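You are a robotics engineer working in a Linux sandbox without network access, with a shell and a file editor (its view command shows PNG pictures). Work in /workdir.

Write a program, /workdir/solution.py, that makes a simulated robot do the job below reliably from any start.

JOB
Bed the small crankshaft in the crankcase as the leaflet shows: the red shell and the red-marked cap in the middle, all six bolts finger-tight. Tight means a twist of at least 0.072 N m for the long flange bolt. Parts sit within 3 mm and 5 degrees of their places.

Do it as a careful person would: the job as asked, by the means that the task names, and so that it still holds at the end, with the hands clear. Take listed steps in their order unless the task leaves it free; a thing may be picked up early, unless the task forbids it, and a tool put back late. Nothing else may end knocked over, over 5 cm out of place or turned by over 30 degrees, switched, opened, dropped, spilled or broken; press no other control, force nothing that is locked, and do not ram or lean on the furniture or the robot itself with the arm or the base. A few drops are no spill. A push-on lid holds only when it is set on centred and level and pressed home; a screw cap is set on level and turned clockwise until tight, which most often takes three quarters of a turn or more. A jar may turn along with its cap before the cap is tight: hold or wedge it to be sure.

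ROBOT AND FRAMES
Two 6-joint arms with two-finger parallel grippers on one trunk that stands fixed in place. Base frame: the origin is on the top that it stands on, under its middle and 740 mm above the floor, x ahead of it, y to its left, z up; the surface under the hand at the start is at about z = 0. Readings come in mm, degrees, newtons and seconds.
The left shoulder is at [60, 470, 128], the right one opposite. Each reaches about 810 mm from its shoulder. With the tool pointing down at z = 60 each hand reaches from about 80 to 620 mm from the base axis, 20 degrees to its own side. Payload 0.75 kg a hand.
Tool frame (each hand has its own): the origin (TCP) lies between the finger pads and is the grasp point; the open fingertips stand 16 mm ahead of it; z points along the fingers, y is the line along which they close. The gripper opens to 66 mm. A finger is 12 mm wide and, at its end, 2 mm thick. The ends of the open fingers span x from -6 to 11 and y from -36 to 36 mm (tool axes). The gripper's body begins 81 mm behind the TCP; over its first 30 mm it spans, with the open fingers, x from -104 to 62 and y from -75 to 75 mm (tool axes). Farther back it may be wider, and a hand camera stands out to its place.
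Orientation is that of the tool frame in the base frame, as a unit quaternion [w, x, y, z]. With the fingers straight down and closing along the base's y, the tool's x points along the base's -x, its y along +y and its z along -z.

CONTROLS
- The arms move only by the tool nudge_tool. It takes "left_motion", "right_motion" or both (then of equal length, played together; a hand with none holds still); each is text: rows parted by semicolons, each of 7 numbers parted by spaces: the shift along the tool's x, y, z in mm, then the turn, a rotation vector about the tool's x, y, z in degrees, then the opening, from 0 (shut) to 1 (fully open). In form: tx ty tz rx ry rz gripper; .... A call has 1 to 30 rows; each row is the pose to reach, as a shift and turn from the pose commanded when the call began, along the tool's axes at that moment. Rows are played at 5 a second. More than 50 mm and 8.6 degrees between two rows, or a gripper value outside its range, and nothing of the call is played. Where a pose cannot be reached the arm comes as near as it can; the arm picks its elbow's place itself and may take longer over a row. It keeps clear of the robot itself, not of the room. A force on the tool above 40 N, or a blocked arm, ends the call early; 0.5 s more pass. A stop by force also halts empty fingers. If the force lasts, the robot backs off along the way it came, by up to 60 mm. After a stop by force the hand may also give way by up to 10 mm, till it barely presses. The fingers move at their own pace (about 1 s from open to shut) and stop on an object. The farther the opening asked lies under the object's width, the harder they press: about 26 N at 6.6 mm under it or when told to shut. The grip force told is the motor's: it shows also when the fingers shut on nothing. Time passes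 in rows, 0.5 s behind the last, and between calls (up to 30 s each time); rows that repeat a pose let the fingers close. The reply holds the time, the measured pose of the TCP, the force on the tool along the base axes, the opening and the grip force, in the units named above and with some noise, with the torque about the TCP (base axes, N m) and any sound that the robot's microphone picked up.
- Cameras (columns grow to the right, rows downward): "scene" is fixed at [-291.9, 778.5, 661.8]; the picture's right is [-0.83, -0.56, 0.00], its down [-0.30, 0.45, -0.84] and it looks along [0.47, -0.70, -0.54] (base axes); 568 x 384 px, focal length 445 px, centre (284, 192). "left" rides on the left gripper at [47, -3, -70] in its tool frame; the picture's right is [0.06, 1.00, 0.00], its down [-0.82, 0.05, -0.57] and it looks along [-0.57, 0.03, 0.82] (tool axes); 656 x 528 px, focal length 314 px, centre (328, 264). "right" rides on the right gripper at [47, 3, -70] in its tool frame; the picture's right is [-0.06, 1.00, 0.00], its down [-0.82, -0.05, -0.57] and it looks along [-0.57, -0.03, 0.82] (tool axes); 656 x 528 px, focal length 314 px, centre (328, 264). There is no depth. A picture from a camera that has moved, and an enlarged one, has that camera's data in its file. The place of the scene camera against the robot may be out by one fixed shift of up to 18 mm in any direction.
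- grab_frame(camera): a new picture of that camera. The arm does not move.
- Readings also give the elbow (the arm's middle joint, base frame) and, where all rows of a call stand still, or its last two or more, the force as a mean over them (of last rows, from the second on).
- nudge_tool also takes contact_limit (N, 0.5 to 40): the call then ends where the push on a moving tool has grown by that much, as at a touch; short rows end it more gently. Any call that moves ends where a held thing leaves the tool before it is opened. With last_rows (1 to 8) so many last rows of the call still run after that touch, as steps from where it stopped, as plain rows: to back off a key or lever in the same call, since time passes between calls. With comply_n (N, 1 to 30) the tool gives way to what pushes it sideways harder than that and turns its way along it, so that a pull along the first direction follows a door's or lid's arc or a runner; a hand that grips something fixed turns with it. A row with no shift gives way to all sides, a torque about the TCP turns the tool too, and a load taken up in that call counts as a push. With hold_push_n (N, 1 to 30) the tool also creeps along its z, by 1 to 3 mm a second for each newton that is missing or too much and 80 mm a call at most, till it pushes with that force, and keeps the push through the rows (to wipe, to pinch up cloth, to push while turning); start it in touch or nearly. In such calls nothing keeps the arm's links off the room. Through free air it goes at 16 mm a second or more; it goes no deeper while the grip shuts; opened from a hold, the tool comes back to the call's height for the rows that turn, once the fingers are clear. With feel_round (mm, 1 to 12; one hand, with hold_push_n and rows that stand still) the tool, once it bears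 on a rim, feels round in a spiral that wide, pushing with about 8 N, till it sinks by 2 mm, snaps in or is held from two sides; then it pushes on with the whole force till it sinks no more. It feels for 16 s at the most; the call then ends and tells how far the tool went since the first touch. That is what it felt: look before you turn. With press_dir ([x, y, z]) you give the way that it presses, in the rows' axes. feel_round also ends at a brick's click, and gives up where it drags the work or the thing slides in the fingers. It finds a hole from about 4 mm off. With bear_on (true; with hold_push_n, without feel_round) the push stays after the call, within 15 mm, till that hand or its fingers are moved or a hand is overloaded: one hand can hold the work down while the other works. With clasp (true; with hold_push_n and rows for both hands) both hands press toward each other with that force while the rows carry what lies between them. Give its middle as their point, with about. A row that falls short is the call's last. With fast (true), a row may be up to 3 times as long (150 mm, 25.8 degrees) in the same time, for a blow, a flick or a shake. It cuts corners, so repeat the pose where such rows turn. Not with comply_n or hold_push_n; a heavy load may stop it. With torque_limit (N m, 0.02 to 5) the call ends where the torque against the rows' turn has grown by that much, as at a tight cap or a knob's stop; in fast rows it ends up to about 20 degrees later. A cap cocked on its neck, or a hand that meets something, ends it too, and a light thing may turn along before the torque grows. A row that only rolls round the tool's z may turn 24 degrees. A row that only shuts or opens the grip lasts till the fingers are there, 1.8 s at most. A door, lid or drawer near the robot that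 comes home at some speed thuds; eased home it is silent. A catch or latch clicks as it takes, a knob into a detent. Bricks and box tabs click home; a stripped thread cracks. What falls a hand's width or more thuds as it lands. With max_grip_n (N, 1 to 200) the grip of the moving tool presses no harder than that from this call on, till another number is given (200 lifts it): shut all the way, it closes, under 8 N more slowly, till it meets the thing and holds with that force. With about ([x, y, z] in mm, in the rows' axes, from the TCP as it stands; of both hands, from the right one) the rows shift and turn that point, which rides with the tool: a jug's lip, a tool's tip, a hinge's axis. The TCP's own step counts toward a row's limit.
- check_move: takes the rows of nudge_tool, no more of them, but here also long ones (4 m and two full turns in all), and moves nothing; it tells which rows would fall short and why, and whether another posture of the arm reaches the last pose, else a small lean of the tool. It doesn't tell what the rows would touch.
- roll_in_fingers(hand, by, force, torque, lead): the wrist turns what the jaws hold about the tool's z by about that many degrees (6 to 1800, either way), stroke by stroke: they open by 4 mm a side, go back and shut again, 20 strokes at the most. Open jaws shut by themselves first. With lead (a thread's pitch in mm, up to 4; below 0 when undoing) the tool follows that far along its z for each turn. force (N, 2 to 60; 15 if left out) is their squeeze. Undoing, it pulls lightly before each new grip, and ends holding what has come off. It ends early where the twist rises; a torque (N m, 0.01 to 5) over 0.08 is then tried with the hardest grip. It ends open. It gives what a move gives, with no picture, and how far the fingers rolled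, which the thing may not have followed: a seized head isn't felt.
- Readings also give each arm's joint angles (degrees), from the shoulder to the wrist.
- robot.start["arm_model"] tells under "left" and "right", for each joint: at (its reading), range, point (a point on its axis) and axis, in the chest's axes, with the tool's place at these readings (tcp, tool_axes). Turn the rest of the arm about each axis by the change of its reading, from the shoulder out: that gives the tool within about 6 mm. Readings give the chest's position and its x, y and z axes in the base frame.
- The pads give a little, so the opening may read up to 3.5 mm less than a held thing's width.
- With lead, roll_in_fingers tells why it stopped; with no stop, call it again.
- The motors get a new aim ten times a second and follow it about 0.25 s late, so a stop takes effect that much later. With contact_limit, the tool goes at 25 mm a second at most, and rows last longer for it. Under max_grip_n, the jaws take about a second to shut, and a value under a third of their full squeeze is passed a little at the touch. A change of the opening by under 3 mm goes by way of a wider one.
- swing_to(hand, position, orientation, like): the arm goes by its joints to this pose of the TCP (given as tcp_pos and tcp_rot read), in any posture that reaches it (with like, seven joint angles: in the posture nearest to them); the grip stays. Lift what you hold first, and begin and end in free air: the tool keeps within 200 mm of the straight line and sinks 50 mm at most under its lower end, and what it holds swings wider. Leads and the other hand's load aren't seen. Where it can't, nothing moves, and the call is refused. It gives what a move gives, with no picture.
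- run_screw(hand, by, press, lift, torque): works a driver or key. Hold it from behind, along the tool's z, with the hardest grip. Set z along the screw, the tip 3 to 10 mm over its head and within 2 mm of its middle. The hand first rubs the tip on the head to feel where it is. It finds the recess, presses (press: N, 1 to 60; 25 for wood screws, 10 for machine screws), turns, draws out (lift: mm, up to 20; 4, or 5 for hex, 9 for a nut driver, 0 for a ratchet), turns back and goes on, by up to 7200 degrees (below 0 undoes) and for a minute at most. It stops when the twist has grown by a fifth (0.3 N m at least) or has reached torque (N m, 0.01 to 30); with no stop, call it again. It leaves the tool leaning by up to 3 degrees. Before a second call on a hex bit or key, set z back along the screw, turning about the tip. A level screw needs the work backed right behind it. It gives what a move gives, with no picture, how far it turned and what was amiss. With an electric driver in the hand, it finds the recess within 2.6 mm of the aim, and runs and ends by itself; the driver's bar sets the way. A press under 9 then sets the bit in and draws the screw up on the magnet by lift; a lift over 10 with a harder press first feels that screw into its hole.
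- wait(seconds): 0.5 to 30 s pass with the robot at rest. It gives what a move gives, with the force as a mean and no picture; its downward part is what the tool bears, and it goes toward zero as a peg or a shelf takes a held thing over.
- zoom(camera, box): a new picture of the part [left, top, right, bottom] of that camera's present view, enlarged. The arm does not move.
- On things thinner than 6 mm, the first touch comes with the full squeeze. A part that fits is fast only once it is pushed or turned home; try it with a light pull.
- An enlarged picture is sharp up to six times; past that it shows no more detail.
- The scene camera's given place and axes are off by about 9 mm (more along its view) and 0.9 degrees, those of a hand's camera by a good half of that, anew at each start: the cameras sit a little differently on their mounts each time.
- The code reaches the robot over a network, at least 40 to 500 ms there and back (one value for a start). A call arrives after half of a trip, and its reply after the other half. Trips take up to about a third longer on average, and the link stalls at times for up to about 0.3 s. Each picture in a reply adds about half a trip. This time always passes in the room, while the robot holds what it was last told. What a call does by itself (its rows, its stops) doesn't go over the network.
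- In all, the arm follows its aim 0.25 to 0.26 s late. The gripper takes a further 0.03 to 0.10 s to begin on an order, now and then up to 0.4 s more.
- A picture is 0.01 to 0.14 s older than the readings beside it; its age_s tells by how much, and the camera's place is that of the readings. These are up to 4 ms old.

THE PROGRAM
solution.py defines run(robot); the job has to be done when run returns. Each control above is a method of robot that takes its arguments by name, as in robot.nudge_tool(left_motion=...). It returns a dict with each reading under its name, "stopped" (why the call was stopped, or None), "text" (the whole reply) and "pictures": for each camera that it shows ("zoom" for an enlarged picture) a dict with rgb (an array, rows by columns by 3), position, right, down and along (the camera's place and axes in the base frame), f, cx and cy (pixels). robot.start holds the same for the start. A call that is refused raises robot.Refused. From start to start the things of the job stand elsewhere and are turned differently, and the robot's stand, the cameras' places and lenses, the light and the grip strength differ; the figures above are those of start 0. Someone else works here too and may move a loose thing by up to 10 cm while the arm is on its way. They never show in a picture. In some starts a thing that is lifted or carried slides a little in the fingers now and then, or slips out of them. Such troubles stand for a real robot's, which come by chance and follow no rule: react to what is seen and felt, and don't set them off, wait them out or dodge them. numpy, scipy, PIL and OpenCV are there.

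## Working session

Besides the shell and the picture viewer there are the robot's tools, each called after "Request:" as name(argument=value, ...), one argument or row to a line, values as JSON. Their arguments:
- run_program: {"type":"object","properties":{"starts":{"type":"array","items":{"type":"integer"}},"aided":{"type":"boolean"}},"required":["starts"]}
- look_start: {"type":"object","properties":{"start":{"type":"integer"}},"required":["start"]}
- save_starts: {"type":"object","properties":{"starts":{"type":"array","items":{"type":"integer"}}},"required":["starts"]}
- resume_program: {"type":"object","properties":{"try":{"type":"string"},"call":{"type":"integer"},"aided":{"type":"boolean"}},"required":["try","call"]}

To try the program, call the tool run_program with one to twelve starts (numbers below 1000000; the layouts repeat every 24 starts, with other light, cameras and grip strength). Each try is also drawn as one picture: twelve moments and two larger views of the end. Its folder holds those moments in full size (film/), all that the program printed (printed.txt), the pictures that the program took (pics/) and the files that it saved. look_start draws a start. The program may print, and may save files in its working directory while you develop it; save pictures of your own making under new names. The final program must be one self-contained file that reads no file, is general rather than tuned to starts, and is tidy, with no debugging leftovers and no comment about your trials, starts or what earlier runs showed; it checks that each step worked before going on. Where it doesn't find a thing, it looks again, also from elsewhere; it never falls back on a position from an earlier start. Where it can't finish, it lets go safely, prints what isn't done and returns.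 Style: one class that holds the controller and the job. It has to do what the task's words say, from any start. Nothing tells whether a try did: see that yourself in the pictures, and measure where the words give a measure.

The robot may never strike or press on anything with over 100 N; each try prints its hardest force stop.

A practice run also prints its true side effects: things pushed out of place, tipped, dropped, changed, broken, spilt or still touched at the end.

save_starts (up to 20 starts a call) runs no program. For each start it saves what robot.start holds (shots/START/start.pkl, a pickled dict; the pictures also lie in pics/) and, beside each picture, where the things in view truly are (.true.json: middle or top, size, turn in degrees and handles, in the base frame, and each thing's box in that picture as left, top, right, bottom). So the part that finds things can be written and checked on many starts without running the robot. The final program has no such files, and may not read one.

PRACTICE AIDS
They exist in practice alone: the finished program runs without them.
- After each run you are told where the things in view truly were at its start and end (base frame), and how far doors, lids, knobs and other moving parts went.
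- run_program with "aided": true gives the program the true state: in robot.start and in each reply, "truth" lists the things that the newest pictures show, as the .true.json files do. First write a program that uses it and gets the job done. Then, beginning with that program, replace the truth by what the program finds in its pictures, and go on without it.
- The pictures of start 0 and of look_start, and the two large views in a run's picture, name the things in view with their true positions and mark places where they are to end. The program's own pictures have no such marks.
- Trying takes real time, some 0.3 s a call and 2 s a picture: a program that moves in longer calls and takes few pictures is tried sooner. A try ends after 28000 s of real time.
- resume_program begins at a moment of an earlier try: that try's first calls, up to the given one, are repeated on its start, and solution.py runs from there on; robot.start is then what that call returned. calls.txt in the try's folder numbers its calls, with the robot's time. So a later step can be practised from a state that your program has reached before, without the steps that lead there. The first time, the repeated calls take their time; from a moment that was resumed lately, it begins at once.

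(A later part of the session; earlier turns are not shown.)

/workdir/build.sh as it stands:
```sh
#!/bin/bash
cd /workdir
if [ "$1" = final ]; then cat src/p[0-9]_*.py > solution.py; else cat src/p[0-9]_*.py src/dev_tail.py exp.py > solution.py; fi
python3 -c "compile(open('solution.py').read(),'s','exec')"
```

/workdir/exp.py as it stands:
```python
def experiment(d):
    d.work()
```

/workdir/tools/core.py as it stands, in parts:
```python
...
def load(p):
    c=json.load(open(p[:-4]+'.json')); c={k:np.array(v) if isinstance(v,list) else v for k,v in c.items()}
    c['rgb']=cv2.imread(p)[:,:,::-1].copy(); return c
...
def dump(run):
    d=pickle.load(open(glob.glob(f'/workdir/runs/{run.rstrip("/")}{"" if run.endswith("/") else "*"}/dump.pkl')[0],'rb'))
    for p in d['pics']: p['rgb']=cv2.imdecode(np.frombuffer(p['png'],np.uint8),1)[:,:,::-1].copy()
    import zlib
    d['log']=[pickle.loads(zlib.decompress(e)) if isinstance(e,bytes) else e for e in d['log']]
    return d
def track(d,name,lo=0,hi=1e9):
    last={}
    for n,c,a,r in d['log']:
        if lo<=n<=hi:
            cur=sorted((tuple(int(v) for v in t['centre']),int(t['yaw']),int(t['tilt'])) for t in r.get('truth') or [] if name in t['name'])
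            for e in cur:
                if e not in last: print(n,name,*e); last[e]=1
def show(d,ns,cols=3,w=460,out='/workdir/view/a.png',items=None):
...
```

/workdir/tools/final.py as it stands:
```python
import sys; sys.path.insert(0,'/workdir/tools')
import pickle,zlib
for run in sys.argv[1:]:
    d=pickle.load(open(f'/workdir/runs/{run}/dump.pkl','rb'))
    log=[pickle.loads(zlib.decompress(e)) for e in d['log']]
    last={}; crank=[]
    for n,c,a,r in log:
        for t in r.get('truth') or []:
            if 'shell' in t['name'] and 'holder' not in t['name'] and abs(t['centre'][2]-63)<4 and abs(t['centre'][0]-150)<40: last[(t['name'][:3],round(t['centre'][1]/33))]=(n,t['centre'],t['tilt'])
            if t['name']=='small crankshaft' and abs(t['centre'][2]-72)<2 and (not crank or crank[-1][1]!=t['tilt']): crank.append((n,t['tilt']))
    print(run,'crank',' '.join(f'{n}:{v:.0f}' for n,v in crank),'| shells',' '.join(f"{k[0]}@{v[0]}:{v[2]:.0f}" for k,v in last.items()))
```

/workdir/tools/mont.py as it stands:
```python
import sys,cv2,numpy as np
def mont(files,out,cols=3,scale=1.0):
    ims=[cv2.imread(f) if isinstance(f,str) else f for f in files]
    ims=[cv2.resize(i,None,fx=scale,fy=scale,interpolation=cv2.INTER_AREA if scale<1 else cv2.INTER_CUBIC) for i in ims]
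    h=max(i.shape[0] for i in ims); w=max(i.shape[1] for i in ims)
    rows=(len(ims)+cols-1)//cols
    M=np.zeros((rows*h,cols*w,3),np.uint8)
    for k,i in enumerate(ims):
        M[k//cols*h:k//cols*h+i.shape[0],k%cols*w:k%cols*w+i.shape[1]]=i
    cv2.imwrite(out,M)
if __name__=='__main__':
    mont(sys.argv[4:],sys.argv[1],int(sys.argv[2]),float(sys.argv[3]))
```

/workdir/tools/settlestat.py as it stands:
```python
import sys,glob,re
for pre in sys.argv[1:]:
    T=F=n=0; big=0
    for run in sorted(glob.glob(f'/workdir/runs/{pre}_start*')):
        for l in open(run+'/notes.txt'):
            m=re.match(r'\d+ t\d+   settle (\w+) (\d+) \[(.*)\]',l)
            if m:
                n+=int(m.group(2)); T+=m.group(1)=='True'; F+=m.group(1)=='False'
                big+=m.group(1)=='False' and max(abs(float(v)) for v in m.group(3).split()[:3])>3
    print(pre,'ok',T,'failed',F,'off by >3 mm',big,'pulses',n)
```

Request:
run_program(
  starts=[116,115,126,127,128,129,130,131,132,133],
  aided=true,
)

```text
start 116: the program ran to its end; ended at 2466 s after 1558 calls; force stops 0; side effects: none; picture: runs/046_start116/film.png
truly, at the start (base frame, mm): small crankshaft middle [177.0, 311.0, 42.0], turned -92.0 degrees; copper bearing shell middle [5.0, 219.0, 21.0], turned -75.0 degrees; narrow main cap middle [191.0, -144.0, 14.0], turned -105.0 degrees; red bearing shell middle [31.0, 118.0, 21.0], turned -75.0 degrees; wide main cap middle [289.0, -170.0, 14.0], turned -125.0 degrees; copper bearing shell middle [18.0, 169.0, 21.0], turned -75.0 degrees; narrow main cap middle [219.0, -258.0, 14.0], turned -98.0 degrees; long flange bolt middle [6.0, -225.0, 29.0], turned -63.0 degrees; long flange bolt middle [47.0, -203.0, 29.0],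 turned -63.0 degrees; long flange bolt middle [27.0, -265.0, 29.0], turned -63.0 degrees; long flange bolt middle [68.0, -244.0, 29.0], turned -63.0 degrees; long flange bolt middle [48.0, -306.0, 29.0], turned -63.0 degrees; long flange bolt middle [89.0, -285.0, 29.0], turned -63.0 degrees; grey bench bin middle [590.0, 500.0, 38.0], turned -94.0 degrees; crankshaft holder middle [177.0, 301.0, 19.0], turned -92.0 degrees; leaflet middle [385.0, 105.0, 133.0], turned -96.0 degrees
truly, at the end (base frame, mm): small crankshaft middle [160.0, 39.0, 72.0], turned -90.0 degrees; narrow main cap middle [160.0, -36.0, 86.0], turned -90.0 degrees; wide main cap middle [160.0, 30.0, 86.0], turned -90.0 degrees; narrow main cap middle [160.0, 96.0, 86.0], turned -90.0 degrees; long flange bolt middle [186.0, 30.0, 85.0], turned -167.0 degrees; long flange bolt middle [133.0, 30.0, 85.0], turned -168.0 degrees; long flange bolt middle [187.0, -36.0, 85.0], turned -108.0 degrees; long flange bolt middle [134.0, -36.0, 85.0], turned -169.0 degrees; long flange bolt middle [186.0, 96.0, 85.0], turned -169.0 degrees; long flange bolt middle [133.0, 96.0, 85.0], turned -165.0 degrees; crankshaft holder middle [177.0, 301.0, 19.0], turned -92.0 degrees; long bolt holder middle [48.0, -255.0, 15.0], turned -63.0 degrees; shell holder middle [18.0, 169.0, 12.0], turned -75.0 degrees; leaflet middle [385.0, 105.0, 133.0], turned -96.0 degrees
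291 t506  standing narrow cap 0.0 [2.3 -2.2 0.0 -0.0 -0.0 -3.0] at [222.7 -261.7 -0.1]
291 t506 taken narrow cap False 65.9
295 t512  standing narrow cap 0.0 [11.9 -10.6 0.0 -0.0 -0.0 -6.0] at [231.2 -271.2 -0.1]
297 t513 taken narrow cap False 65.9
Done: the crankshaft is bedded and all six bolts are finger-tight.
real 1584 cpu 73 MB 260

start 115: the program ran to its end; ended at 2473 s after 1691 calls; force stops 0; side effects: none; picture: runs/046_start115/film.png
truly, at the start (base frame, mm): small crankshaft middle [255.0, 417.0, 42.0], turned -96.0 degrees; copper bearing shell middle [118.0, 353.0, 21.0], turned -106.0 degrees; narrow main cap middle [260.0, -197.0, 14.0], turned -86.0 degrees; red bearing shell middle [88.0, 253.0, 21.0], turned -106.0 degrees; wide main cap middle [277.0, -57.0, 14.0], turned -62.0 degrees; copper bearing shell middle [103.0, 303.0, 21.0], turned -106.0 degrees; narrow main cap middle [116.0, -286.0, 14.0], turned -107.0 degrees; long flange bolt middle [102.0, -100.0, 29.0], turned -124.0 degrees; long flange bolt middle [140.0, -125.0, 29.0], turned -124.0 degrees; long flange bolt middle [76.0, -138.0, 29.0], turned -124.0 degrees; long flange bolt middle [114.0, -164.0, 29.0], turned -124.0 degrees; long flange bolt middle [51.0, -176.0, 29.0], turned -124.0 degrees; long flange bolt middle [89.0, -202.0, 29.0], turned -124.0 degrees; leaflet middle [463.0, -11.0, 133.0], turned -94.0 degrees; crankshaft holder middle [254.0, 407.0, 19.0], turned -96.0 degrees; long bolt holder middle [95.0, -151.0, 15.0], turned -124.0 degrees
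truly, at the end (base frame, mm): small crankshaft middle [160.0, 90.0, 72.0], turned -90.0 degrees; narrow main cap middle [160.0, 14.0, 86.0], turned -90.0 degrees; wide main cap middle [160.0, 80.0, 86.0], turned -90.0 degrees; narrow main cap middle [160.0, 146.0, 86.0], turned -90.0 degrees; long flange bolt middle [133.0, 14.0, 85.0], turned 134.0 degrees; long flange bolt middle [187.0, 14.0, 85.0], turned -167.0 degrees; long flange bolt middle [133.0, 80.0, 85.0], turned -166.0 degrees; long flange bolt middle [187.0, 80.0, 85.0], turned -167.0 degrees; long flange bolt middle [134.0, 146.0, 85.0], turned -166.0 degrees; shell holder middle [103.0, 303.0, 12.0], turned -107.0 degrees; long bolt holder middle [95.0, -150.0, 15.0], turned -123.0 degrees; crankshaft holder middle [254.0, 407.0, 19.0], turned -96.0 degrees; leaflet middle [463.0, -11.0, 133.0], turned -94.0 degrees
189 t277 SLID shell holder [22.7 -19.6 0.0 0.0 0.0 -20.0] True
189 t277 taken copper shell False 65.7
300 t449 SLID shell holder [-27.0 12.6 0.0 0.0 0.0 20.1] True
Done: the crankshaft is bedded and all six bolts are finger-tight.
real 1592 cpu 73 MB 260

start 126: the program ran to its end; ended at 2390 s after 1347 calls; force stops 0; side effects: none; picture: runs/046_start126/film.png
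truly, at the start (base frame, mm): small crankshaft middle [195.0, 284.0, 42.0], turned -78.0 degrees; copper bearing shell middle [19.0, 243.0, 21.0], turned -61.0 degrees; narrow main cap middle [184.0, -198.0, 14.0], turned -62.0 degrees; red bearing shell middle [70.0, 153.0, 21.0], turned -61.0 degrees; wide main cap middle [272.0, -191.0, 14.0], turned -93.0 degrees; copper bearing shell middle [44.0, 198.0, 21.0], turned -61.0 degrees; narrow main cap middle [204.0, -272.0, 14.0], turned -110.0 degrees; long flange bolt middle [36.0, -202.0, 29.0], turned -111.0 degrees; long flange bolt middle [79.0, -219.0, 29.0], turned -111.0 degrees; long flange bolt middle [19.0, -245.0, 29.0], turned -111.0 degrees; long flange bolt middle [62.0, -262.0, 29.0], turned -111.0 degrees; long flange bolt middle [2.0, -288.0, 29.0], turned -111.0 degrees; long flange bolt middle [45.0, -305.0, 29.0], turned -111.0 degrees; grey bench bin middle [590.0, 450.0, 38.0], turned -94.0 degrees; crankshaft holder middle [197.0, 275.0, 19.0], turned -78.0 degrees
truly, at the end (base frame, mm): small crankshaft middle [160.0, -10.0, 72.0], turned -90.0 degrees; narrow main cap middle [160.0, 46.0, 86.0], turned -90.0 degrees; wide main cap middle [160.0, -20.0, 86.0], turned -90.0 degrees; narrow main cap middle [160.0, -86.0, 86.0], turned -90.0 degrees; long flange bolt middle [133.0, -20.0, 85.0], turned -108.0 degrees; long flange bolt middle [186.0, -20.0, 85.0], turned -109.0 degrees; long flange bolt middle [134.0, 46.0, 85.0], turned -166.0 degrees; long flange bolt middle [187.0, 46.0, 85.0], turned -106.0 degrees; long flange bolt middle [133.0, -86.0, 85.0], turned -109.0 degrees; long flange bolt middle [187.0, -86.0, 85.0], turned 175.0 degrees; crankshaft holder middle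 [197.0, 275.0, 19.0], turned -78.0 degrees; long bolt holder middle [41.0, -254.0, 15.0], turned -112.0 degrees; shell holder middle [45.0, 197.0, 12.0], turned -61.0 degrees; leaflet middle [477.0, -73.0, 133.0], turned -76.0 degrees
131 t278 LEVEL red shell -46.17
141 t297 LEVEL red shell -35.17
154 t321 LEVEL red shell -35.09
193 t394  held copper shell 0.97 [1.4 0.2 -3.0 -0.0 -4.0 0.1]
Done: the crankshaft is bedded and all six bolts are finger-tight.
real 1462 cpu 66 MB 258

start 127: the program ran to its end; ended at 2423 s after 1583 calls; force stops 0; side effects: none; picture: runs/046_start127/film.png
truly, at the start (base frame, mm): small crankshaft middle [226.0, 350.0, 42.0], turned -65.0 degrees; copper bearing shell middle [21.0, 312.0, 21.0], turned -83.0 degrees; narrow main cap middle [155.0, -191.0, 14.0], turned -63.0 degrees; red bearing shell middle [34.0, 209.0, 21.0], turned -83.0 degrees; wide main cap middle [242.0, -173.0, 14.0], turned -128.0 degrees; copper bearing shell middle [27.0, 260.0, 21.0], turned -83.0 degrees; narrow main cap middle [332.0, -233.0, 14.0], turned -66.0 degrees; long flange bolt middle [10.0, -195.0, 29.0], turned -105.0 degrees; long flange bolt middle [55.0, -206.0, 29.0], turned -105.0 degrees; long flange bolt middle [-1.0, -239.0, 29.0], turned -105.0 degrees; long flange bolt middle [43.0, -251.0, 29.0], turned -105.0 degrees; long flange bolt middle [-13.0, -284.0, 29.0], turned -105.0 degrees; long flange bolt middle [31.0, -295.0, 29.0], turned -105.0 degrees; leaflet middle [446.0, 65.0, 133.0], turned -94.0 degrees; crankshaft holder middle [230.0, 341.0, 19.0], turned -65.0 degrees; shell holder middle [27.0, 260.0, 12.0], turned -83.0 degrees
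truly, at the end (base frame, mm): small crankshaft middle [160.0, 40.0, 72.0], turned -90.0 degrees; narrow main cap middle [160.0, 96.0, 86.0], turned -90.0 degrees; wide main cap middle [160.0, 30.0, 86.0], turned -90.0 degrees; narrow main cap middle [160.0, -36.0, 86.0], turned -90.0 degrees; long flange bolt middle [134.0, -36.0, 85.0], turned -107.0 degrees; long flange bolt middle [187.0, -36.0, 85.0], turned -107.0 degrees; long flange bolt middle [134.0, 30.0, 85.0], turned -103.0 degrees; long flange bolt middle [187.0, 30.0, 85.0], turned -108.0 degrees; long flange bolt middle [134.0, 96.0, 85.0], turned -106.0 degrees; long flange bolt middle [186.0, 96.0, 85.0], turned -168.0 degrees; crankshaft holder middle [230.0, 341.0, 19.0], turned -65.0 degrees; long bolt holder middle [21.0, -245.0, 15.0], turned -105.0 degrees; shell holder middle [28.0, 261.0, 12.0], turned -83.0 degrees; leaflet middle [446.0, 65.0, 133.0], turned -94.0 degrees
171 t285 SLID shell holder [-6.4 -13.6 0.0 0.0 0.0 20.0] True
171 t285 taken copper shell False 65.9
274 t451 SLID shell holder [12.1 10.8 0.0 0.0 0.0 -20.0] True
Done: the crankshaft is bedded and all six bolts are finger-tight.
real 1580 cpu 72 MB 260

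start 128: the program ran to its end; ended at 3338 s after 1835 calls; force stops 0; side effects: none; picture: runs/046_start128/film.png
truly, at the start (base frame, mm): small crankshaft middle [237.0, 389.0, 42.0], turned -124.0 degrees; copper bearing shell middle [-3.0, 327.0, 21.0], turned -54.0 degrees; narrow main cap middle [132.0, -108.0, 14.0], turned -110.0 degrees; red bearing shell middle [59.0, 243.0, 21.0], turned -54.0 degrees; wide main cap middle [249.0, -111.0, 14.0], turned -69.0 degrees; narrow main cap middle [209.0, -238.0, 14.0], turned -127.0 degrees; long flange bolt middle [4.0, -129.0, 29.0], turned -90.0 degrees; long flange bolt middle [50.0, -129.0, 29.0], turned -90.0 degrees; long flange bolt middle [4.0, -175.0, 29.0], turned -90.0 degrees; long flange bolt middle [50.0, -175.0, 29.0], turned -90.0 degrees; long flange bolt middle [5.0, -221.0, 29.0], turned -90.0 degrees; long flange bolt middle [51.0, -221.0, 29.0], turned -90.0 degrees; leaflet middle [475.0, 191.0, 133.0], turned -84.0 degrees; crankshaft holder middle [231.0, 381.0, 19.0], turned -124.0 degrees; long bolt holder middle [27.0, -175.0, 15.0], turned -90.0 degrees; shell holder middle [28.0, 285.0, 12.0], turned -54.0 degrees
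truly, at the end (base frame, mm): small crankshaft middle [160.0, 90.0, 72.0], turned -90.0 degrees; narrow main cap middle [160.0, 14.0, 86.0], turned -90.0 degrees; wide main cap middle [160.0, 80.0, 86.0], turned -90.0 degrees; narrow main cap middle [160.0, 147.0, 86.0], turned -90.0 degrees; long flange bolt middle [133.0, 14.0, 85.0], turned -108.0 degrees; long flange bolt middle [187.0, 14.0, 85.0], turned -112.0 degrees; long flange bolt middle [133.0, 80.0, 85.0], turned -125.0 degrees; long flange bolt middle [187.0, 80.0, 85.0], turned -109.0 degrees; long flange bolt middle [133.0, 146.0, 85.0], turned -107.0 degrees; long flange bolt middle [186.0, 146.0, 85.0], turned -166.0 degrees; shell holder middle [28.0, 283.0, 12.0], turned -53.0 degrees; crankshaft holder middle [231.0, 381.0, 19.0], turned -124.0 degrees; long bolt holder middle [27.0, -175.0, 15.0], turned -90.0 degrees; leaflet middle [475.0, 191.0, 133.0], turned -84.0 degrees
181 t356 SLID shell holder [-12.5 -8.3 0.0 0.0 0.0 20.0] True
181 t356 taken copper shell False 65.6
304 t586 SLID shell holder [15.4 5.3 0.0 0.0 0.0 -20.2] True
Done: the crankshaft is bedded and all six bolts are finger-tight.
real 2065 cpu 78 MB 261

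start 129: the program ran to its end; ended at 2373 s after 1377 calls; force stops 0; side effects: none; picture: runs/046_start129/film.png
truly, at the start (base frame, mm): small crankshaft middle [252.0, 315.0, 42.0], turned -115.0 degrees; copper bearing shell middle [125.0, 335.0, 21.0], turned -92.0 degrees; narrow main cap middle [246.0, -292.0, 14.0], turned -76.0 degrees; red bearing shell middle [121.0, 231.0, 21.0], turned -92.0 degrees; wide main cap middle [201.0, -168.0, 14.0], turned -88.0 degrees; copper bearing shell middle [123.0, 283.0, 21.0], turned -92.0 degrees; narrow main cap middle [315.0, -352.0, 14.0], turned -116.0 degrees; long flange bolt middle [69.0, -189.0, 29.0], turned -115.0 degrees; long flange bolt middle [50.0, -231.0, 29.0], turned -115.0 degrees; long flange bolt middle [92.0, -250.0, 29.0], turned -115.0 degrees; long flange bolt middle [31.0, -272.0, 29.0], turned -115.0 degrees; long flange bolt middle [72.0, -292.0, 29.0], turned -115.0 degrees; grey bench bin middle [590.0, 450.0, 38.0], turned -94.0 degrees; crankshaft holder middle [248.0, 307.0, 19.0], turned -115.0 degrees; leaflet middle [403.0, -57.0, 133.0], turned -89.0 degrees; long bolt holder middle [71.0, -240.0, 15.0], turned -115.0 degrees
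truly, at the end (base frame, mm): small crankshaft middle [160.0, -11.0, 72.0], turned -90.0 degrees; narrow main cap middle [160.0, -86.0, 86.0], turned -90.0 degrees; wide main cap middle [160.0, -20.0, 86.0], turned -89.0 degrees; narrow main cap middle [160.0, 46.0, 86.0], turned -90.0 degrees; long flange bolt middle [134.0, -20.0, 85.0], turned -164.0 degrees; long flange bolt middle [187.0, -20.0, 85.0], turned -105.0 degrees; long flange bolt middle [133.0, 46.0, 85.0], turned -105.0 degrees; long flange bolt middle [186.0, 46.0, 85.0], turned -121.0 degrees; long flange bolt middle [134.0, -86.0, 85.0], turned -164.0 degrees; long flange bolt middle [187.0, -86.0, 85.0], turned -165.0 degrees; shell holder middle [122.0, 280.0, 12.0], turned -92.0 degrees; long bolt holder middle [71.0, -240.0, 15.0], turned -115.0 degrees; crankshaft holder middle [248.0, 307.0, 19.0], turned -115.0 degrees; leaflet middle [403.0, -57.0, 133.0], turned -89.0 degrees
189 t329 SLID shell holder [13.2 -26.9 0.0 0.0 0.0 -20.0] True
189 t329 taken copper shell False 65.8
326 t569 SLID shell holder [-23.3 22.2 0.0 0.0 0.0 19.9] True
Done: the crankshaft is bedded and all six bolts are finger-tight.
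real 1469 cpu 65 MB 260

start 130: the program ran to its end; ended at 2621 s after 1695 calls; force stops 0; side effects: none; picture: runs/046_start130/film.png
truly, at the start (base frame, mm): small crankshaft middle [230.0, 323.0, 42.0], turned -104.0 degrees; copper bearing shell middle [-10.0, 325.0, 21.0], turned -70.0 degrees; narrow main cap middle [212.0, -136.0, 14.0], turned -62.0 degrees; red bearing shell middle [26.0, 228.0, 21.0], turned -70.0 degrees; wide main cap middle [134.0, -64.0, 14.0], turned -91.0 degrees; copper bearing shell middle [8.0, 276.0, 21.0], turned -70.0 degrees; narrow main cap middle [268.0, -252.0, 14.0], turned -78.0 degrees; long flange bolt middle [129.0, -191.0, 29.0], turned -114.0 degrees; long flange bolt middle [68.0, -214.0, 29.0], turned -114.0 degrees; long flange bolt middle [49.0, -256.0, 29.0], turned -114.0 degrees; long flange bolt middle [91.0, -275.0, 29.0], turned -114.0 degrees; leaflet middle [455.0, 44.0, 133.0], turned -76.0 degrees; long bolt holder middle [89.0, -224.0, 15.0], turned -114.0 degrees; crankshaft holder middle [228.0, 314.0, 19.0], turned -104.0 degrees; shell holder middle [8.0, 276.0, 12.0], turned -70.0 degrees
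truly, at the end (base frame, mm): small crankshaft middle [160.0, 89.0, 72.0], turned -90.0 degrees; narrow main cap middle [160.0, 14.0, 86.0], turned -90.0 degrees; wide main cap middle [160.0, 80.0, 86.0], turned -90.0 degrees; narrow main cap middle [160.0, 146.0, 86.0], turned -90.0 degrees; long flange bolt middle [133.0, 14.0, 85.0], turned -146.0 degrees; long flange bolt middle [187.0, 14.0, 85.0], turned -106.0 degrees; long flange bolt middle [133.0, 80.0, 85.0], turned -167.0 degrees; long flange bolt middle [186.0, 80.0, 85.0], turned -167.0 degrees; long flange bolt middle [134.0, 146.0, 85.0], turned -112.0 degrees; long flange bolt middle [187.0, 146.0, 85.0], turned -108.0 degrees; long bolt holder middle [89.0, -224.0, 15.0], turned -115.0 degrees; crankshaft holder middle [228.0, 314.0, 19.0], turned -105.0 degrees; shell holder middle [8.0, 277.0, 12.0], turned -69.0 degrees; leaflet middle [455.0, 44.0, 133.0], turned -76.0 degrees
293 t510  held crankshaft 0.79 [-0.4 0.1 -5.3 0.1 0.7 -0.6]
1051 t1659  held bolt 0.8 [-0.5 -0.0 -4.3 -0.0 0.7 -0.0]
Done: the crankshaft is bedded and all six bolts are finger-tight.
real 1668 cpu 79 MB 258

start 131: the program ran to its end; ended at 2332 s after 1325 calls; force stops 0; side effects: none; picture: runs/046_start131/film.png
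truly, at the start (base frame, mm): small crankshaft middle [47.0, -249.0, 42.0], turned 83.0 degrees; copper bearing shell middle [261.0, -265.0, 21.0], turned 110.0 degrees; narrow main cap middle [37.0, 295.0, 14.0], turned 101.0 degrees; red bearing shell middle [226.0, -167.0, 21.0], turned 110.0 degrees; wide main cap middle [65.0, 211.0, 14.0], turned 92.0 degrees; copper bearing shell middle [244.0, -216.0, 21.0], turned 110.0 degrees; narrow main cap middle [209.0, 245.0, 14.0], turned 54.0 degrees; long flange bolt middle [340.0, 151.0, 29.0], turned 89.0 degrees; long flange bolt middle [295.0, 151.0, 29.0], turned 89.0 degrees; long flange bolt middle [341.0, 197.0, 29.0], turned 89.0 degrees; long flange bolt middle [295.0, 197.0, 29.0], turned 89.0 degrees; long flange bolt middle [342.0, 243.0, 29.0], turned 89.0 degrees; long flange bolt middle [296.0, 243.0, 29.0], turned 89.0 degrees; long bolt holder middle [318.0, 197.0, 15.0], turned 89.0 degrees; shell holder middle [244.0, -216.0, 12.0], turned 110.0 degrees; crankshaft holder middle [48.0, -240.0, 19.0], turned 83.0 degrees
truly, at the end (base frame, mm): small crankshaft middle [140.0, 11.0, 72.0], turned 90.0 degrees; narrow main cap middle [140.0, 87.0, 86.0], turned 90.0 degrees; wide main cap middle [140.0, 20.0, 86.0], turned 90.0 degrees; narrow main cap middle [140.0, -46.0, 86.0], turned 90.0 degrees; long flange bolt middle [113.0, 20.0, 85.0], turned 74.0 degrees; long flange bolt middle [166.0, 20.0, 85.0], turned 74.0 degrees; long flange bolt middle [113.0, -46.0, 85.0], turned 14.0 degrees; long flange bolt middle [113.0, 86.0, 85.0], turned 52.0 degrees; long flange bolt middle [166.0, -46.0, 85.0], turned 14.0 degrees; crankshaft holder middle [48.0, -240.0, 19.0], turned 83.0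 degrees; shell holder middle [244.0, -216.0, 12.0], turned 109.0 degrees; long bolt holder middle [318.0, 197.0, 15.0], turned 89.0 degrees
137 t302  held copper shell 0.84 [-0.3 0.1 -2.7 -0.0 -4.9 -0.1]
232 t467  held crankshaft 0.9 [-0.3 0.1 -5.2 -0.2 -0.2 -1.0]
340 t648 >> row 8 (left hand): the held thing left the tool; the commanded pose is now 
341 t649 taken narrow cap False 0.0
352 t668 FOUND narrow cap [213.6 246.4 -1.5] up [-0.0 0.0 1.0]
Done: the crankshaft is bedded and all six bolts are finger-tight.
real 1496 cpu 75 MB 258

start 132: the program ran to its end; ended at 2732 s after 1600 calls; force stops 0; side effects: none; picture: runs/046_start132/film.png
truly, at the start (base frame, mm): small crankshaft middle [185.0, 332.0, 42.0], turned -87.0 degrees; copper bearing shell middle [-33.0, 280.0, 21.0], turned -59.0 degrees; narrow main cap middle [134.0, -175.0, 14.0], turned -80.0 degrees; red bearing shell middle [21.0, 192.0, 21.0], turned -59.0 degrees; wide main cap middle [239.0, -195.0, 14.0], turned -91.0 degrees; copper bearing shell middle [-6.0, 236.0, 21.0], turned -59.0 degrees; narrow main cap middle [141.0, -292.0, 14.0], turned -79.0 degrees; long flange bolt middle [18.0, -237.0, 29.0], turned -89.0 degrees; long flange bolt middle [64.0, -236.0, 29.0], turned -89.0 degrees; long flange bolt middle [18.0, -283.0, 29.0], turned -89.0 degrees; long flange bolt middle [64.0, -282.0, 29.0], turned -89.0 degrees; long flange bolt middle [19.0, -329.0, 29.0], turned -89.0 degrees; long flange bolt middle [65.0, -328.0, 29.0], turned -89.0 degrees; grey bench bin middle [590.0, 450.0, 38.0], turned -94.0 degrees; crankshaft holder middle [185.0, 322.0, 19.0], turned -87.0 degrees; leaflet middle [444.0, -44.0, 133.0], turned -73.0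 degrees
truly, at the end (base frame, mm): small crankshaft middle [160.0, -11.0, 72.0], turned -90.0 degrees; narrow main cap middle [160.0, 46.0, 86.0], turned -91.0 degrees; wide main cap middle [160.0, -20.0, 86.0], turned -90.0 degrees; narrow main cap middle [160.0, -86.0, 86.0], turned -90.0 degrees; long flange bolt middle [134.0, -20.0, 85.0], turned -125.0 degrees; long flange bolt middle [187.0, -20.0, 85.0], turned -108.0 degrees; long flange bolt middle [134.0, 46.0, 85.0], turned -112.0 degrees; long flange bolt middle [187.0, 46.0, 85.0], turned -164.0 degrees; long flange bolt middle [133.0, -86.0, 85.0], turned 133.0 degrees; long flange bolt middle [186.0, -86.0, 85.0], turned 174.0 degrees; crankshaft holder middle [185.0, 322.0, 19.0], turned -87.0 degrees; long bolt holder middle [42.0, -283.0, 15.0], turned -89.0 degrees; shell holder middle [-6.0, 236.0, 12.0], turned -59.0 degrees; leaflet middle [444.0, -44.0, 133.0], turned -73.0 degrees
189 t378 LEVEL copper shell 8.36
1388 t2381  run in False 2304 free 0.1 max 0.14
1491 t2539  run in True 1193 free 0.1 max 0.14
Done: the crankshaft is bedded and all six bolts are finger-tight.
real 1696 cpu 68 MB 258

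start 133: the program ran to its end; ended at 2759 s after 1747 calls; force stops 0; side effects: none; picture: runs/046_start133/film.png
truly, at the start (base frame, mm): small crankshaft middle [241.0, 391.0, 42.0], turned -117.0 degrees; copper bearing shell middle [16.0, 281.0, 21.0], turned -99.0 degrees; narrow main cap middle [305.0, -130.0, 14.0], turned -49.0 degrees; red bearing shell middle [-1.0, 178.0, 21.0], turned -99.0 degrees; wide main cap middle [187.0, -70.0, 14.0], turned -86.0 degrees; copper bearing shell middle [8.0, 229.0, 21.0], turned -99.0 degrees; narrow main cap middle [131.0, -247.0, 14.0], turned -74.0 degrees; long flange bolt middle [69.0, -89.0, 29.0], turned -92.0 degrees; long flange bolt middle [115.0, -91.0, 29.0], turned -92.0 degrees; long flange bolt middle [67.0, -135.0, 29.0], turned -92.0 degrees; long flange bolt middle [113.0, -137.0, 29.0], turned -92.0 degrees; long flange bolt middle [65.0, -181.0, 29.0], turned -92.0 degrees; long flange bolt middle [111.0, -183.0, 29.0], turned -92.0 degrees; leaflet middle [464.0, -31.0, 133.0], turned -92.0 degrees; long bolt holder middle [90.0, -136.0, 15.0], turned -92.0 degrees; crankshaft holder middle [237.0, 382.0, 19.0], turned -117.0 degrees
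truly, at the end (base frame, mm): small crankshaft middle [160.0, 89.0, 72.0], turned -90.0 degrees; narrow main cap middle [160.0, 14.0, 86.0], turned -89.0 degrees; wide main cap middle [160.0, 80.0, 86.0], turned -90.0 degrees; narrow main cap middle [160.0, 146.0, 86.0], turned -90.0 degrees; long flange bolt middle [186.0, 14.0, 85.0], turned -105.0 degrees; long flange bolt middle [133.0, 14.0, 85.0], turned -162.0 degrees; long flange bolt middle [186.0, 80.0, 85.0], turned -166.0 degrees; long flange bolt middle [133.0, 80.0, 85.0], turned -107.0 degrees; long flange bolt middle [186.0, 146.0, 85.0], turned -107.0 degrees; long flange bolt middle [133.0, 146.0, 85.0], turned -107.0 degrees; crankshaft holder middle [238.0, 381.0, 19.0], turned -117.0 degrees; shell holder middle [8.0, 230.0, 12.0], turned -99.0 degrees; long bolt holder middle [90.0, -136.0, 15.0], turned -92.0 degrees; leaflet middle [464.0, -31.0, 133.0], turned -92.0 degrees
178 t339  held copper shell 0.75 [0.5 0.1 -1.6 -0.0 -3.6 0.1]
190 t358 LEVEL copper shell -9.01
228 t419 >> row 12 (left hand): the held thing left the tool; the commanded pose is now
229 t420 taken crankshaft False 0.0
240 t436 FOUND crankshaft [244.7 379.6 42.3] up [0.0 -0.0 1.0]
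290 t526  standing narrow cap 0.03 [-2.5 1.2 -0.0 0.0 -0.0 -5.4] at [129.7 -247.1 -0.1]
290 t526 taken narrow cap False 65.8
294 t532  standing narrow cap 0.1 [-11.4 5.7 -0.1 0.0 -0.0 0.4] at [119.8 -245.2 -0.2]
311 t563 FOUND narrow cap [60.1 -260.7 0.9] up [0.0 0.0 1.0]
311 t563 taken narrow cap False 65.8
792 t1293 >> row 7 (left hand): the held thing left the tool; the commanded pose is now 
793 t1294 taken bolt False 0.1
804 t1309 FOUND bolt [136.0 13.7 108.5] up [0.0 0.0 1.0]
Done: the crankshaft is bedded and all six bolts are finger-tight.
real 1730 cpu 109 MB 261
```

```bash
cd /workdir; rm -rf /tmp/src_v3; cp -r src /tmp/src_v3; python3 tools/settlestat.py 046; python3 tools/final.py 046_start126 046_start132 046_start133 046_start130 046_start131; awk '($1>=112 && $1<=172)' runs/046_start126/notes.txt | grep -v "settle\|case \[" | cut -c1-130 | head -20; cat > /tmp/q.py <<'E'
import sys; sys.path.insert(0,'tools')
from core import *
d=dump('046_start126/'); track(d,'red bearing',120,172)
show(d,[131,141,154,165],cols=2,w=560)
d=dump('046_start133/')
for n,c,a,r in d['log']:
    if 788<=n<=793: print(n,r['left_tcp_pos'],r['left_finger_gap'],[(t['centre'],t['yaw']) for t in r.get('truth') or [] if 'flange bolt' in t['name'] and abs(t['centre'][1]-14)<9 and t['centre'][0]<150])
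E
python3 /tmp/q.py
```

```text
046 ok 1398 failed 126 off by >3 mm 1 pulses 3784
046_start126 crank 302:0 | shells red@1347:0 cop@1347:0 cop@1347:0
046_start132 crank 299:0 343:1 405:0 454:1 | shells red@1600:0 cop@1600:0 cop@1600:0
046_start133 crank 274:1 568:2 | shells red@1747:0 cop@1747:0 cop@1747:0
046_start130 crank 313:0 722:1 724:0 753:1 821:0 826:1 | shells red@1695:0 cop@1695:0 cop@1695:0
046_start131 crank 261:0 315:1 438:2 | shells red@1325:1 cop@1325:0 cop@1325:0
112 t247  held red shell 0.8 [-1.0 -0.0 0.0 -0.0 -0.2 -0.0]
125 t269  let go at [1.5 0.4 -21.4] gap 22.1 F [-1.3, 2.0, 0.8]
131 t278 INSPECT red shell [0.0 0.0 0.0] 0.79 [-0.1 -0.0 -0.0 0.0 -46.2 0.1]
131 t278 LEVEL red shell -46.17
135 t288  let go at [18.7 -1.4 0.1] gap 0.0 F [0.4, -2.4, 0.1]
141 t297 INSPECT red shell [0.0 0.0 0.0] 0.92 [0.1 -0.0 0.0 -0.0 -35.2 -0.0]
141 t297 LEVEL red shell -35.17
148 t312  let go at [19.4 1.1 0.2] gap 0.1 F [-0.7, 5.1, -2.4]
154 t321 INSPECT red shell [0.0 0.0 0.0] 0.88 [0.0 -0.0 0.0 -0.0 -35.1 -0.0]
154 t321 LEVEL red shell -35.09
160 t334  let go at [17.7 0.8 0.1] gap 0.1 F [0.1, -0.4, -1.6]
166 t344 INSPECT red shell [0.0 0.0 0.0] 0.92 [0.0 0.0 -0.0 -0.0 -36.1 -0.0]
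166 t344 MARK install copper shell
166 t344 TAKE left copper shell [15.6 243.6 29.8]
171 t354  standing shell holder 0.91 [1.3 -0.1 -0.0 0.0 -0.0 -0.0] at [42.8 199.2 -0.2]
120 red bearing (160, -20, 75) -90 0
121 red bearing (161, -20, 75) -90 0
122 red bearing (160, -20, 68) -90 0
123 red bearing (161, -20, 64) -90 4
135 red bearing (160, -20, 63) -90 1
788 [140.3, 21.0, 127.9] 22.9 [([133.0, 14.0, 93.0], -90.0)]
789 [140.5, 21.4, 127.9] 22.9 [([133.0, 14.0, 93.0], -90.0)]
790 [140.9, 21.2, 127.6] 11.8 [([133.0, 14.0, 93.0], -93.0)]
791 [140.9, 21.2, 127.6] 11.8 [([133.0, 14.0, 93.0], -93.0)]
792 [141.7, 18.9, 146.6] 0.1 [([133.0, 14.0, 93.0], -96.0)]
793 [141.7, 18.4, 146.2] 0.1 [([133.0, 14.0, 93.0], -96.0)]
```

View /workdir/view/a.png

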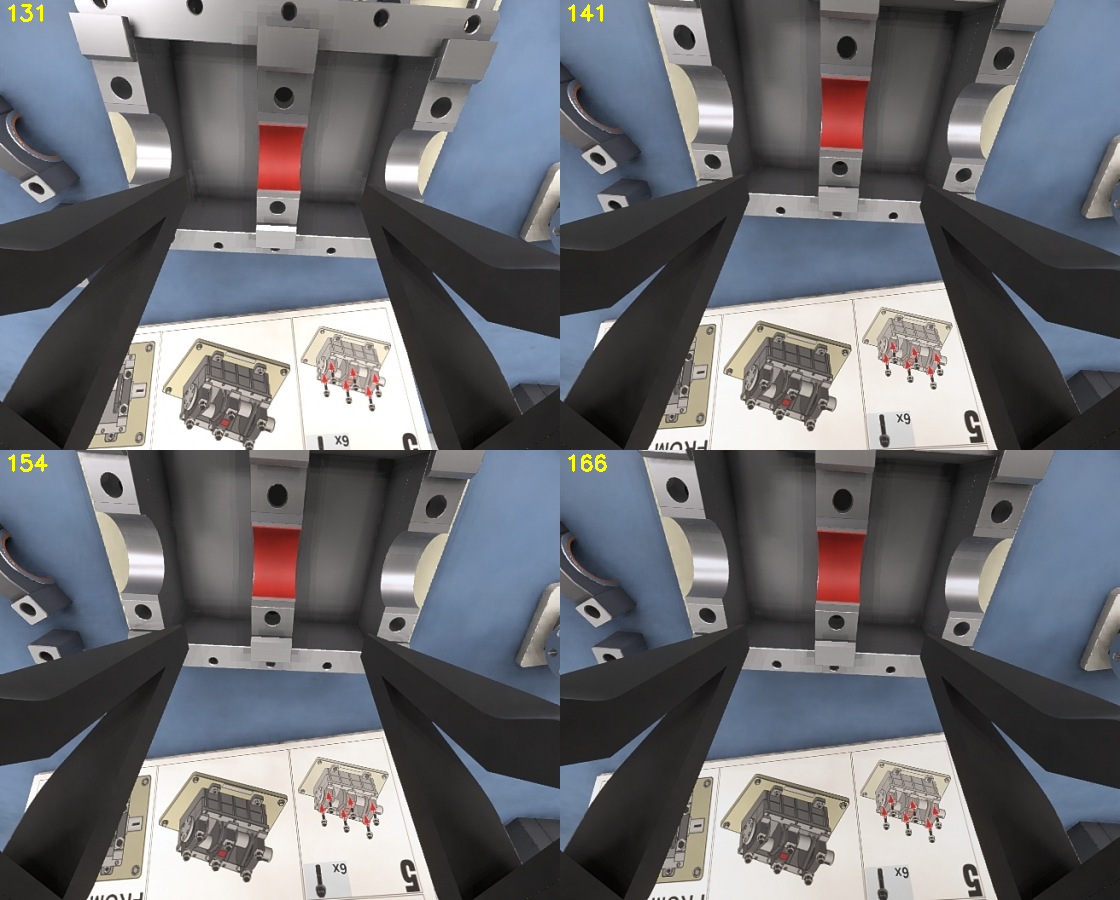

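```bash
cd /workdir; cat > tools/relaylog.py <<'E'
import sys,glob,pickle,zlib,re,numpy as np
for run in sorted(glob.glob(f'/workdir/runs/{sys.argv[1]}_start*')):
    notes=open(run+'/notes.txt').read().split('\n')
    d=pickle.load(open(run+'/dump.pkl','rb')); log={}
    for e in d['log']:
        e=pickle.loads(zlib.decompress(e)); log[e[0]]=e
    out=[]
    for l in notes:
        m=re.search(r'TAKE (\w+) (\w[\w ]*) \[(.*)\]',l)
        if m: hand,kind,pos=m.group(1),m.group(2),[float(v) for v in m.group(3).split()]
        m=re.match(r'(\d+) t\d+  grasp (\w+)',l)
        if m and kind=='bolt' and pos[2]>90:
            n=int(m.group(1))
            k=max(i for i in range(n-6,n) if log[i][3].get(hand+'_finger_gap',0)>20)+1
            def yaw(i):
                b=[t for t in log[i][3].get('truth') or [] if 'bolt' in t['name'] and 'holder' not in t['name'] and np.hypot(t['centre'][0]-pos[0],t['centre'][1]-pos[1])<16]
                return b[0]['yaw'] if b else np.nan
            out.append(f"{'ok' if m.group(2)=='True' else 'FAIL'}:{yaw(k)-yaw(k-1):+.0f}/{log[k][3][hand+'_finger_gap']}")
    if out: print(run[-12:],' '.join(out))
E
python3 tools/relaylog.py 046; awk '($1>=775 && $1<=790)' runs/046_start133/notes.txt | cut -c1-120; cat > /tmp/q.py <<'E'
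import sys; sys.path.insert(0,'tools')
from core import *
d=dump('046_start132/')
for l in open('runs/046_start132/notes.txt'):
    n=int(l.split()[0])
    if 1280<=n<=1500 and ('standing' in l or 'INSPECT' in l or 'MARK' in l or 'resists' in l): print(l[:120].rstrip())
for n,c,a,r in d['log']:
    if 1290<=n<=1390 and 'left_tcp_pos' in r:
        h='left' if 'left_motion' in a else 'right'; p=np.array(r[h+'_tcp_pos'])
        rows=a.get(h+'_motion','').split(';')
        if len(rows)>=6 and r[h+'_finger_gap']<15 and c=='nudge_tool': print(n,h[0],p,r[h+'_finger_gap'],r[h+'_ft_force'][2],[(t['centre'],t['yaw'],t['tilt']) for t in r.get('truth') or [] if 'flange bolt' in t['name'] and np.linalg.norm(t['centre'][:2]-p[:2])<20])
E
python3 /tmp/q.py | head -40
```

```text
046_start115 ok:+9/11.7 ok:+2/12.2 ok:+2/12.0 ok:+7/11.9
046_start116 ok:+3/11.8 ok:+6/11.7
046_start127 ok:+3/11.8 ok:+6/11.8
046_start128 ok:+0/11.8 ok:+3/11.9 ok:+3/11.8 ok:+3/12.0
046_start130 ok:+3/11.9 ok:+3/11.8 ok:+0/11.9 ok:+2/11.7
046_start133 ok:+4/11.9 FAIL:-3/11.8 ok:+6/11.9 ok:+2/11.8 ok:+2/11.8
777 t1271  standing bolt 0.72 [-0.4 -0.2 -0.0 0.0 0.0 -6.5] at [135.6 13.4 109.6]
783 t1280   settle True 4 [-0.3 -0.3 0.5 -0.1 0.0 0.0] z 145.6
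789 t1289   settle True 5 [-0.2 0.1 -0.2 -0.0 0.0 0.1] z 129.6
1390 t2383 INSPECT bolt [-26.5 66.0 28.0] 0.79 [0.3 0.3 4.1 -0.0 0.0 -39.7]
1396 t2395  standing bolt 0.83 [0.6 0.5 0.0 -0.0 -0.0 16.2] at [133.8 46.5 104.1]
1486 t2531   resists True 0.36 11.8 11.8
1493 t2541 INSPECT bolt [-26.5 66.0 28.0] 0.69 [0.3 0.1 -0.0 0.0 -0.0 -21.8]
1493 t2541 MARK tighten
1500 t2556  standing bolt 0.79 [-0.3 -0.3 0.0 0.0 -0.0 -2.7] at [133.2 -86.2 108.1]
```

```bash
cd /workdir; cat > /tmp/q.py <<'E'
import sys; sys.path.insert(0,'tools')
from core import *
d=dump('046_start132/')
ms=[int(l.split()[0]) for l in open('runs/046_start132/notes.txt') if 'MARK tighten' in l]; lo=max(m for m in ms if m<1388); print(lo)
last=None;k=0
for n,c,a,r in d['log']:
    if lo<=n<=1385 and 'left_motion' in a:
        p=np.array(r['left_tcp_pos']); g=r['left_finger_gap']
        b=[(t['centre'][2],t['yaw'],t['tilt']) for t in r.get('truth') or [] if 'flange bolt' in t['name'] and np.linalg.norm(t['centre'][:2]-np.array((134,46)))<8]
        if g<15 and k<26: print(n,p,g,r['left_joint angles'][6],r['left_wrist_torque'][2],b); k+=1
E
python3 /tmp/q.py
```

```text
1216
1231 [134.1  49.9 128.1] 11.8 140.6 -0.05 [(95.0, -90.0, 0)]
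1232 [134.   48.9 128.2] 11.8 6.2 0.04 [(96.0, 135.0, 0)]
1233 [133.7  49.  128.3] 11.8 -38.8 0.11 [(96.0, 91.0, 0)]
1268 [134.2  48.6 124.9] 14.9 140.2 0.03 [(95.0, 104.0, 1)]
1269 [133.8  49.3 125.4] 14.9 5.6 0.1 [(96.0, -30.0, 1)]
1270 [133.8  49.5 125.5] 14.9 -39.1 0.0 [(96.0, -75.0, 1)]
```

```bash
cd /workdir; ./build.sh final; python3 tools/lint.py; awk 'length>120' solution.py | wc -l; cp solution.py tools/solution_v3.py; diff tools/solution_v1.py solution.py | grep '^>' | cut -c1-125; grep -n "#" solution.py | grep -v -- "-----" | cut -c1-130; head -22 solution.py
```

```text
unused def run
unused def __init__
unused def lay_shell
unused arg lay_shell seat
unused def lay_crankshaft
unused def lay_cap
unused arg lay_cap seat
unused def lay_bolt
unused arg lay_bolt part
unused arg lay_bolt seat
1942 lines; 0 over 120; 0 over 125; longest 120
0
>         self.extra_push[hand] = np.minimum(self.extra_push[hand], learnt)
>         aside, swings = (0.1, (0,)) if part["kind"] == "bolt" else (1.0, (0, -3, 3, -6, 6, -10, 10))
>         places = [seen @ pose(FINGERTIP) @ turn(y=angle) @ pose(-FINGERTIP) @ part["held"] for angle in swings]
>         if part["kind"] == "bolt":
>             # The slightest clockwise turn would catch its thread, so the fingers turn it the other way as they shut.
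>             tool = tool @ turn(z=-4 * seated)
>             part["place"] = tool @ inv(gripping(spec["tips"]))
>     def lower(self, hand, part, target, *steps):
>         """Sinks the held part toward the target in steps, each as sink takes it; tells whether it is still held."""
>         width = HANDLING[part["kind"]]["width"]
>         for step in steps:
>             if self.holds(hand, width):
>                 self.sink(hand, target, *step)
>         return self.holds(hand, width)
> 
>         if self.lower(hand, part, target, (above + 8, 0.35, 0.5, 6)):
>             self.move(hand, leaned(hand, shift(z=above) @ target), 3)
>         if self.lower(hand, part, target, (33, (0.5, 0.4), 0.3)):
>             self.move(hand, shift(z=10) @ target, 4)
>             target = self.sight(hand, part, seat)
>         if self.lower(hand, part, target, *[(height, (0.15, 0.8), (0.4, 0.6, 0.15), 3) for height in (6, 3)]):
>             self.move(hand, shift(z=-2) @ target, 2)
>         if self.lower(hand, part, target, (30, (0.6, 0.4), 0.4), (7, (0.4, 0.3), 0.4), (2, (0.5, 0.25), 0.4, 2)):
>             self.move(hand, shift(z=-1) @ target, 2)
>             self.bear(hand, -8)
>             self.bear(hand, 0)
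>             self.settle(hand, at_height(target, self.tool(hand)[2, 3]), (0.8, 0.25), 1.5, 1.0, 6)
>         if self.holds(hand, HANDLING["bolt"]["width"]):
>             self.move(hand, shift(z=7) @ target, 4)
>             if self.tool(hand)[2, 3] > target[2, 3] + 14:
>                 self.move(hand, leaned(hand, shift(z=39) @ target), 4)
>                 return False
>             self.settle(hand, shift(z=7) @ target, 0.5, 1.5, 0.5, 4)
>             self.move(hand, shift(z=0.5) @ target, 2)
>                            "crankshaft": ((0, 0, 10.3), 27, FULL_GAP)}[family(part["kind"])]
81:# An edge is an array of samples: point (3), tangent (3), outward direction (3), the normal of
82:# a face that must look at the camera (3; zero for none) and the cue by which it shows (1).
280:# All frames have y along the crankshaft and z up. The crankcase's origin is the middle of the
281:# middle bearing, on the parting plane; the flywheel end is -y and the label lies at -x.
482:# Where the fingertips take each part and how wide it reads there, its weight (N), the turn after which it
483:# looks the same, the room that the fingers get round it and how far above its seat it is looked at.
496:# The directions that can point up when a part has fallen, each with the turn after which it looks the same.
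501:# What the hand must keep out of, beside the solids of the models.
715:# Joint angles: waist, shoulder, elbow, forearm roll, wrist bend, wrist roll.
1106:    # A thing has a kind, a place and may be "in" a holder or the crankcase, at its "slot" there, or "held".
1348:            # The slightest clockwise turn would catch its thread, so the fingers turn it the other way as they shut.
1471:            # A dark bolt shows well only with the bench behind it.
"""Beds the small crankshaft in its crankcase: shells, crankshaft, caps, then six bolts, finger-tight.

Parts are found and measured by fitting edge models to the hand cameras' pictures. The fixed crankcase
is the gauge from which the errors of the joint readings and of the camera mounts are learnt.
"""
import contextlib
import itertools

import cv2
import numpy as np
from scipy import ndimage
from scipy.optimize import least_squares
from scipy.spatial import ConvexHull
from scipy.spatial.transform import Rotation

X, Y, Z = np.eye(3)


# ---------------------------------------------------------------- rigid motions (mm, degrees)

def rot(vector):
    return Rotation.from_rotvec(np.radians(vector)).as_matrix()
```

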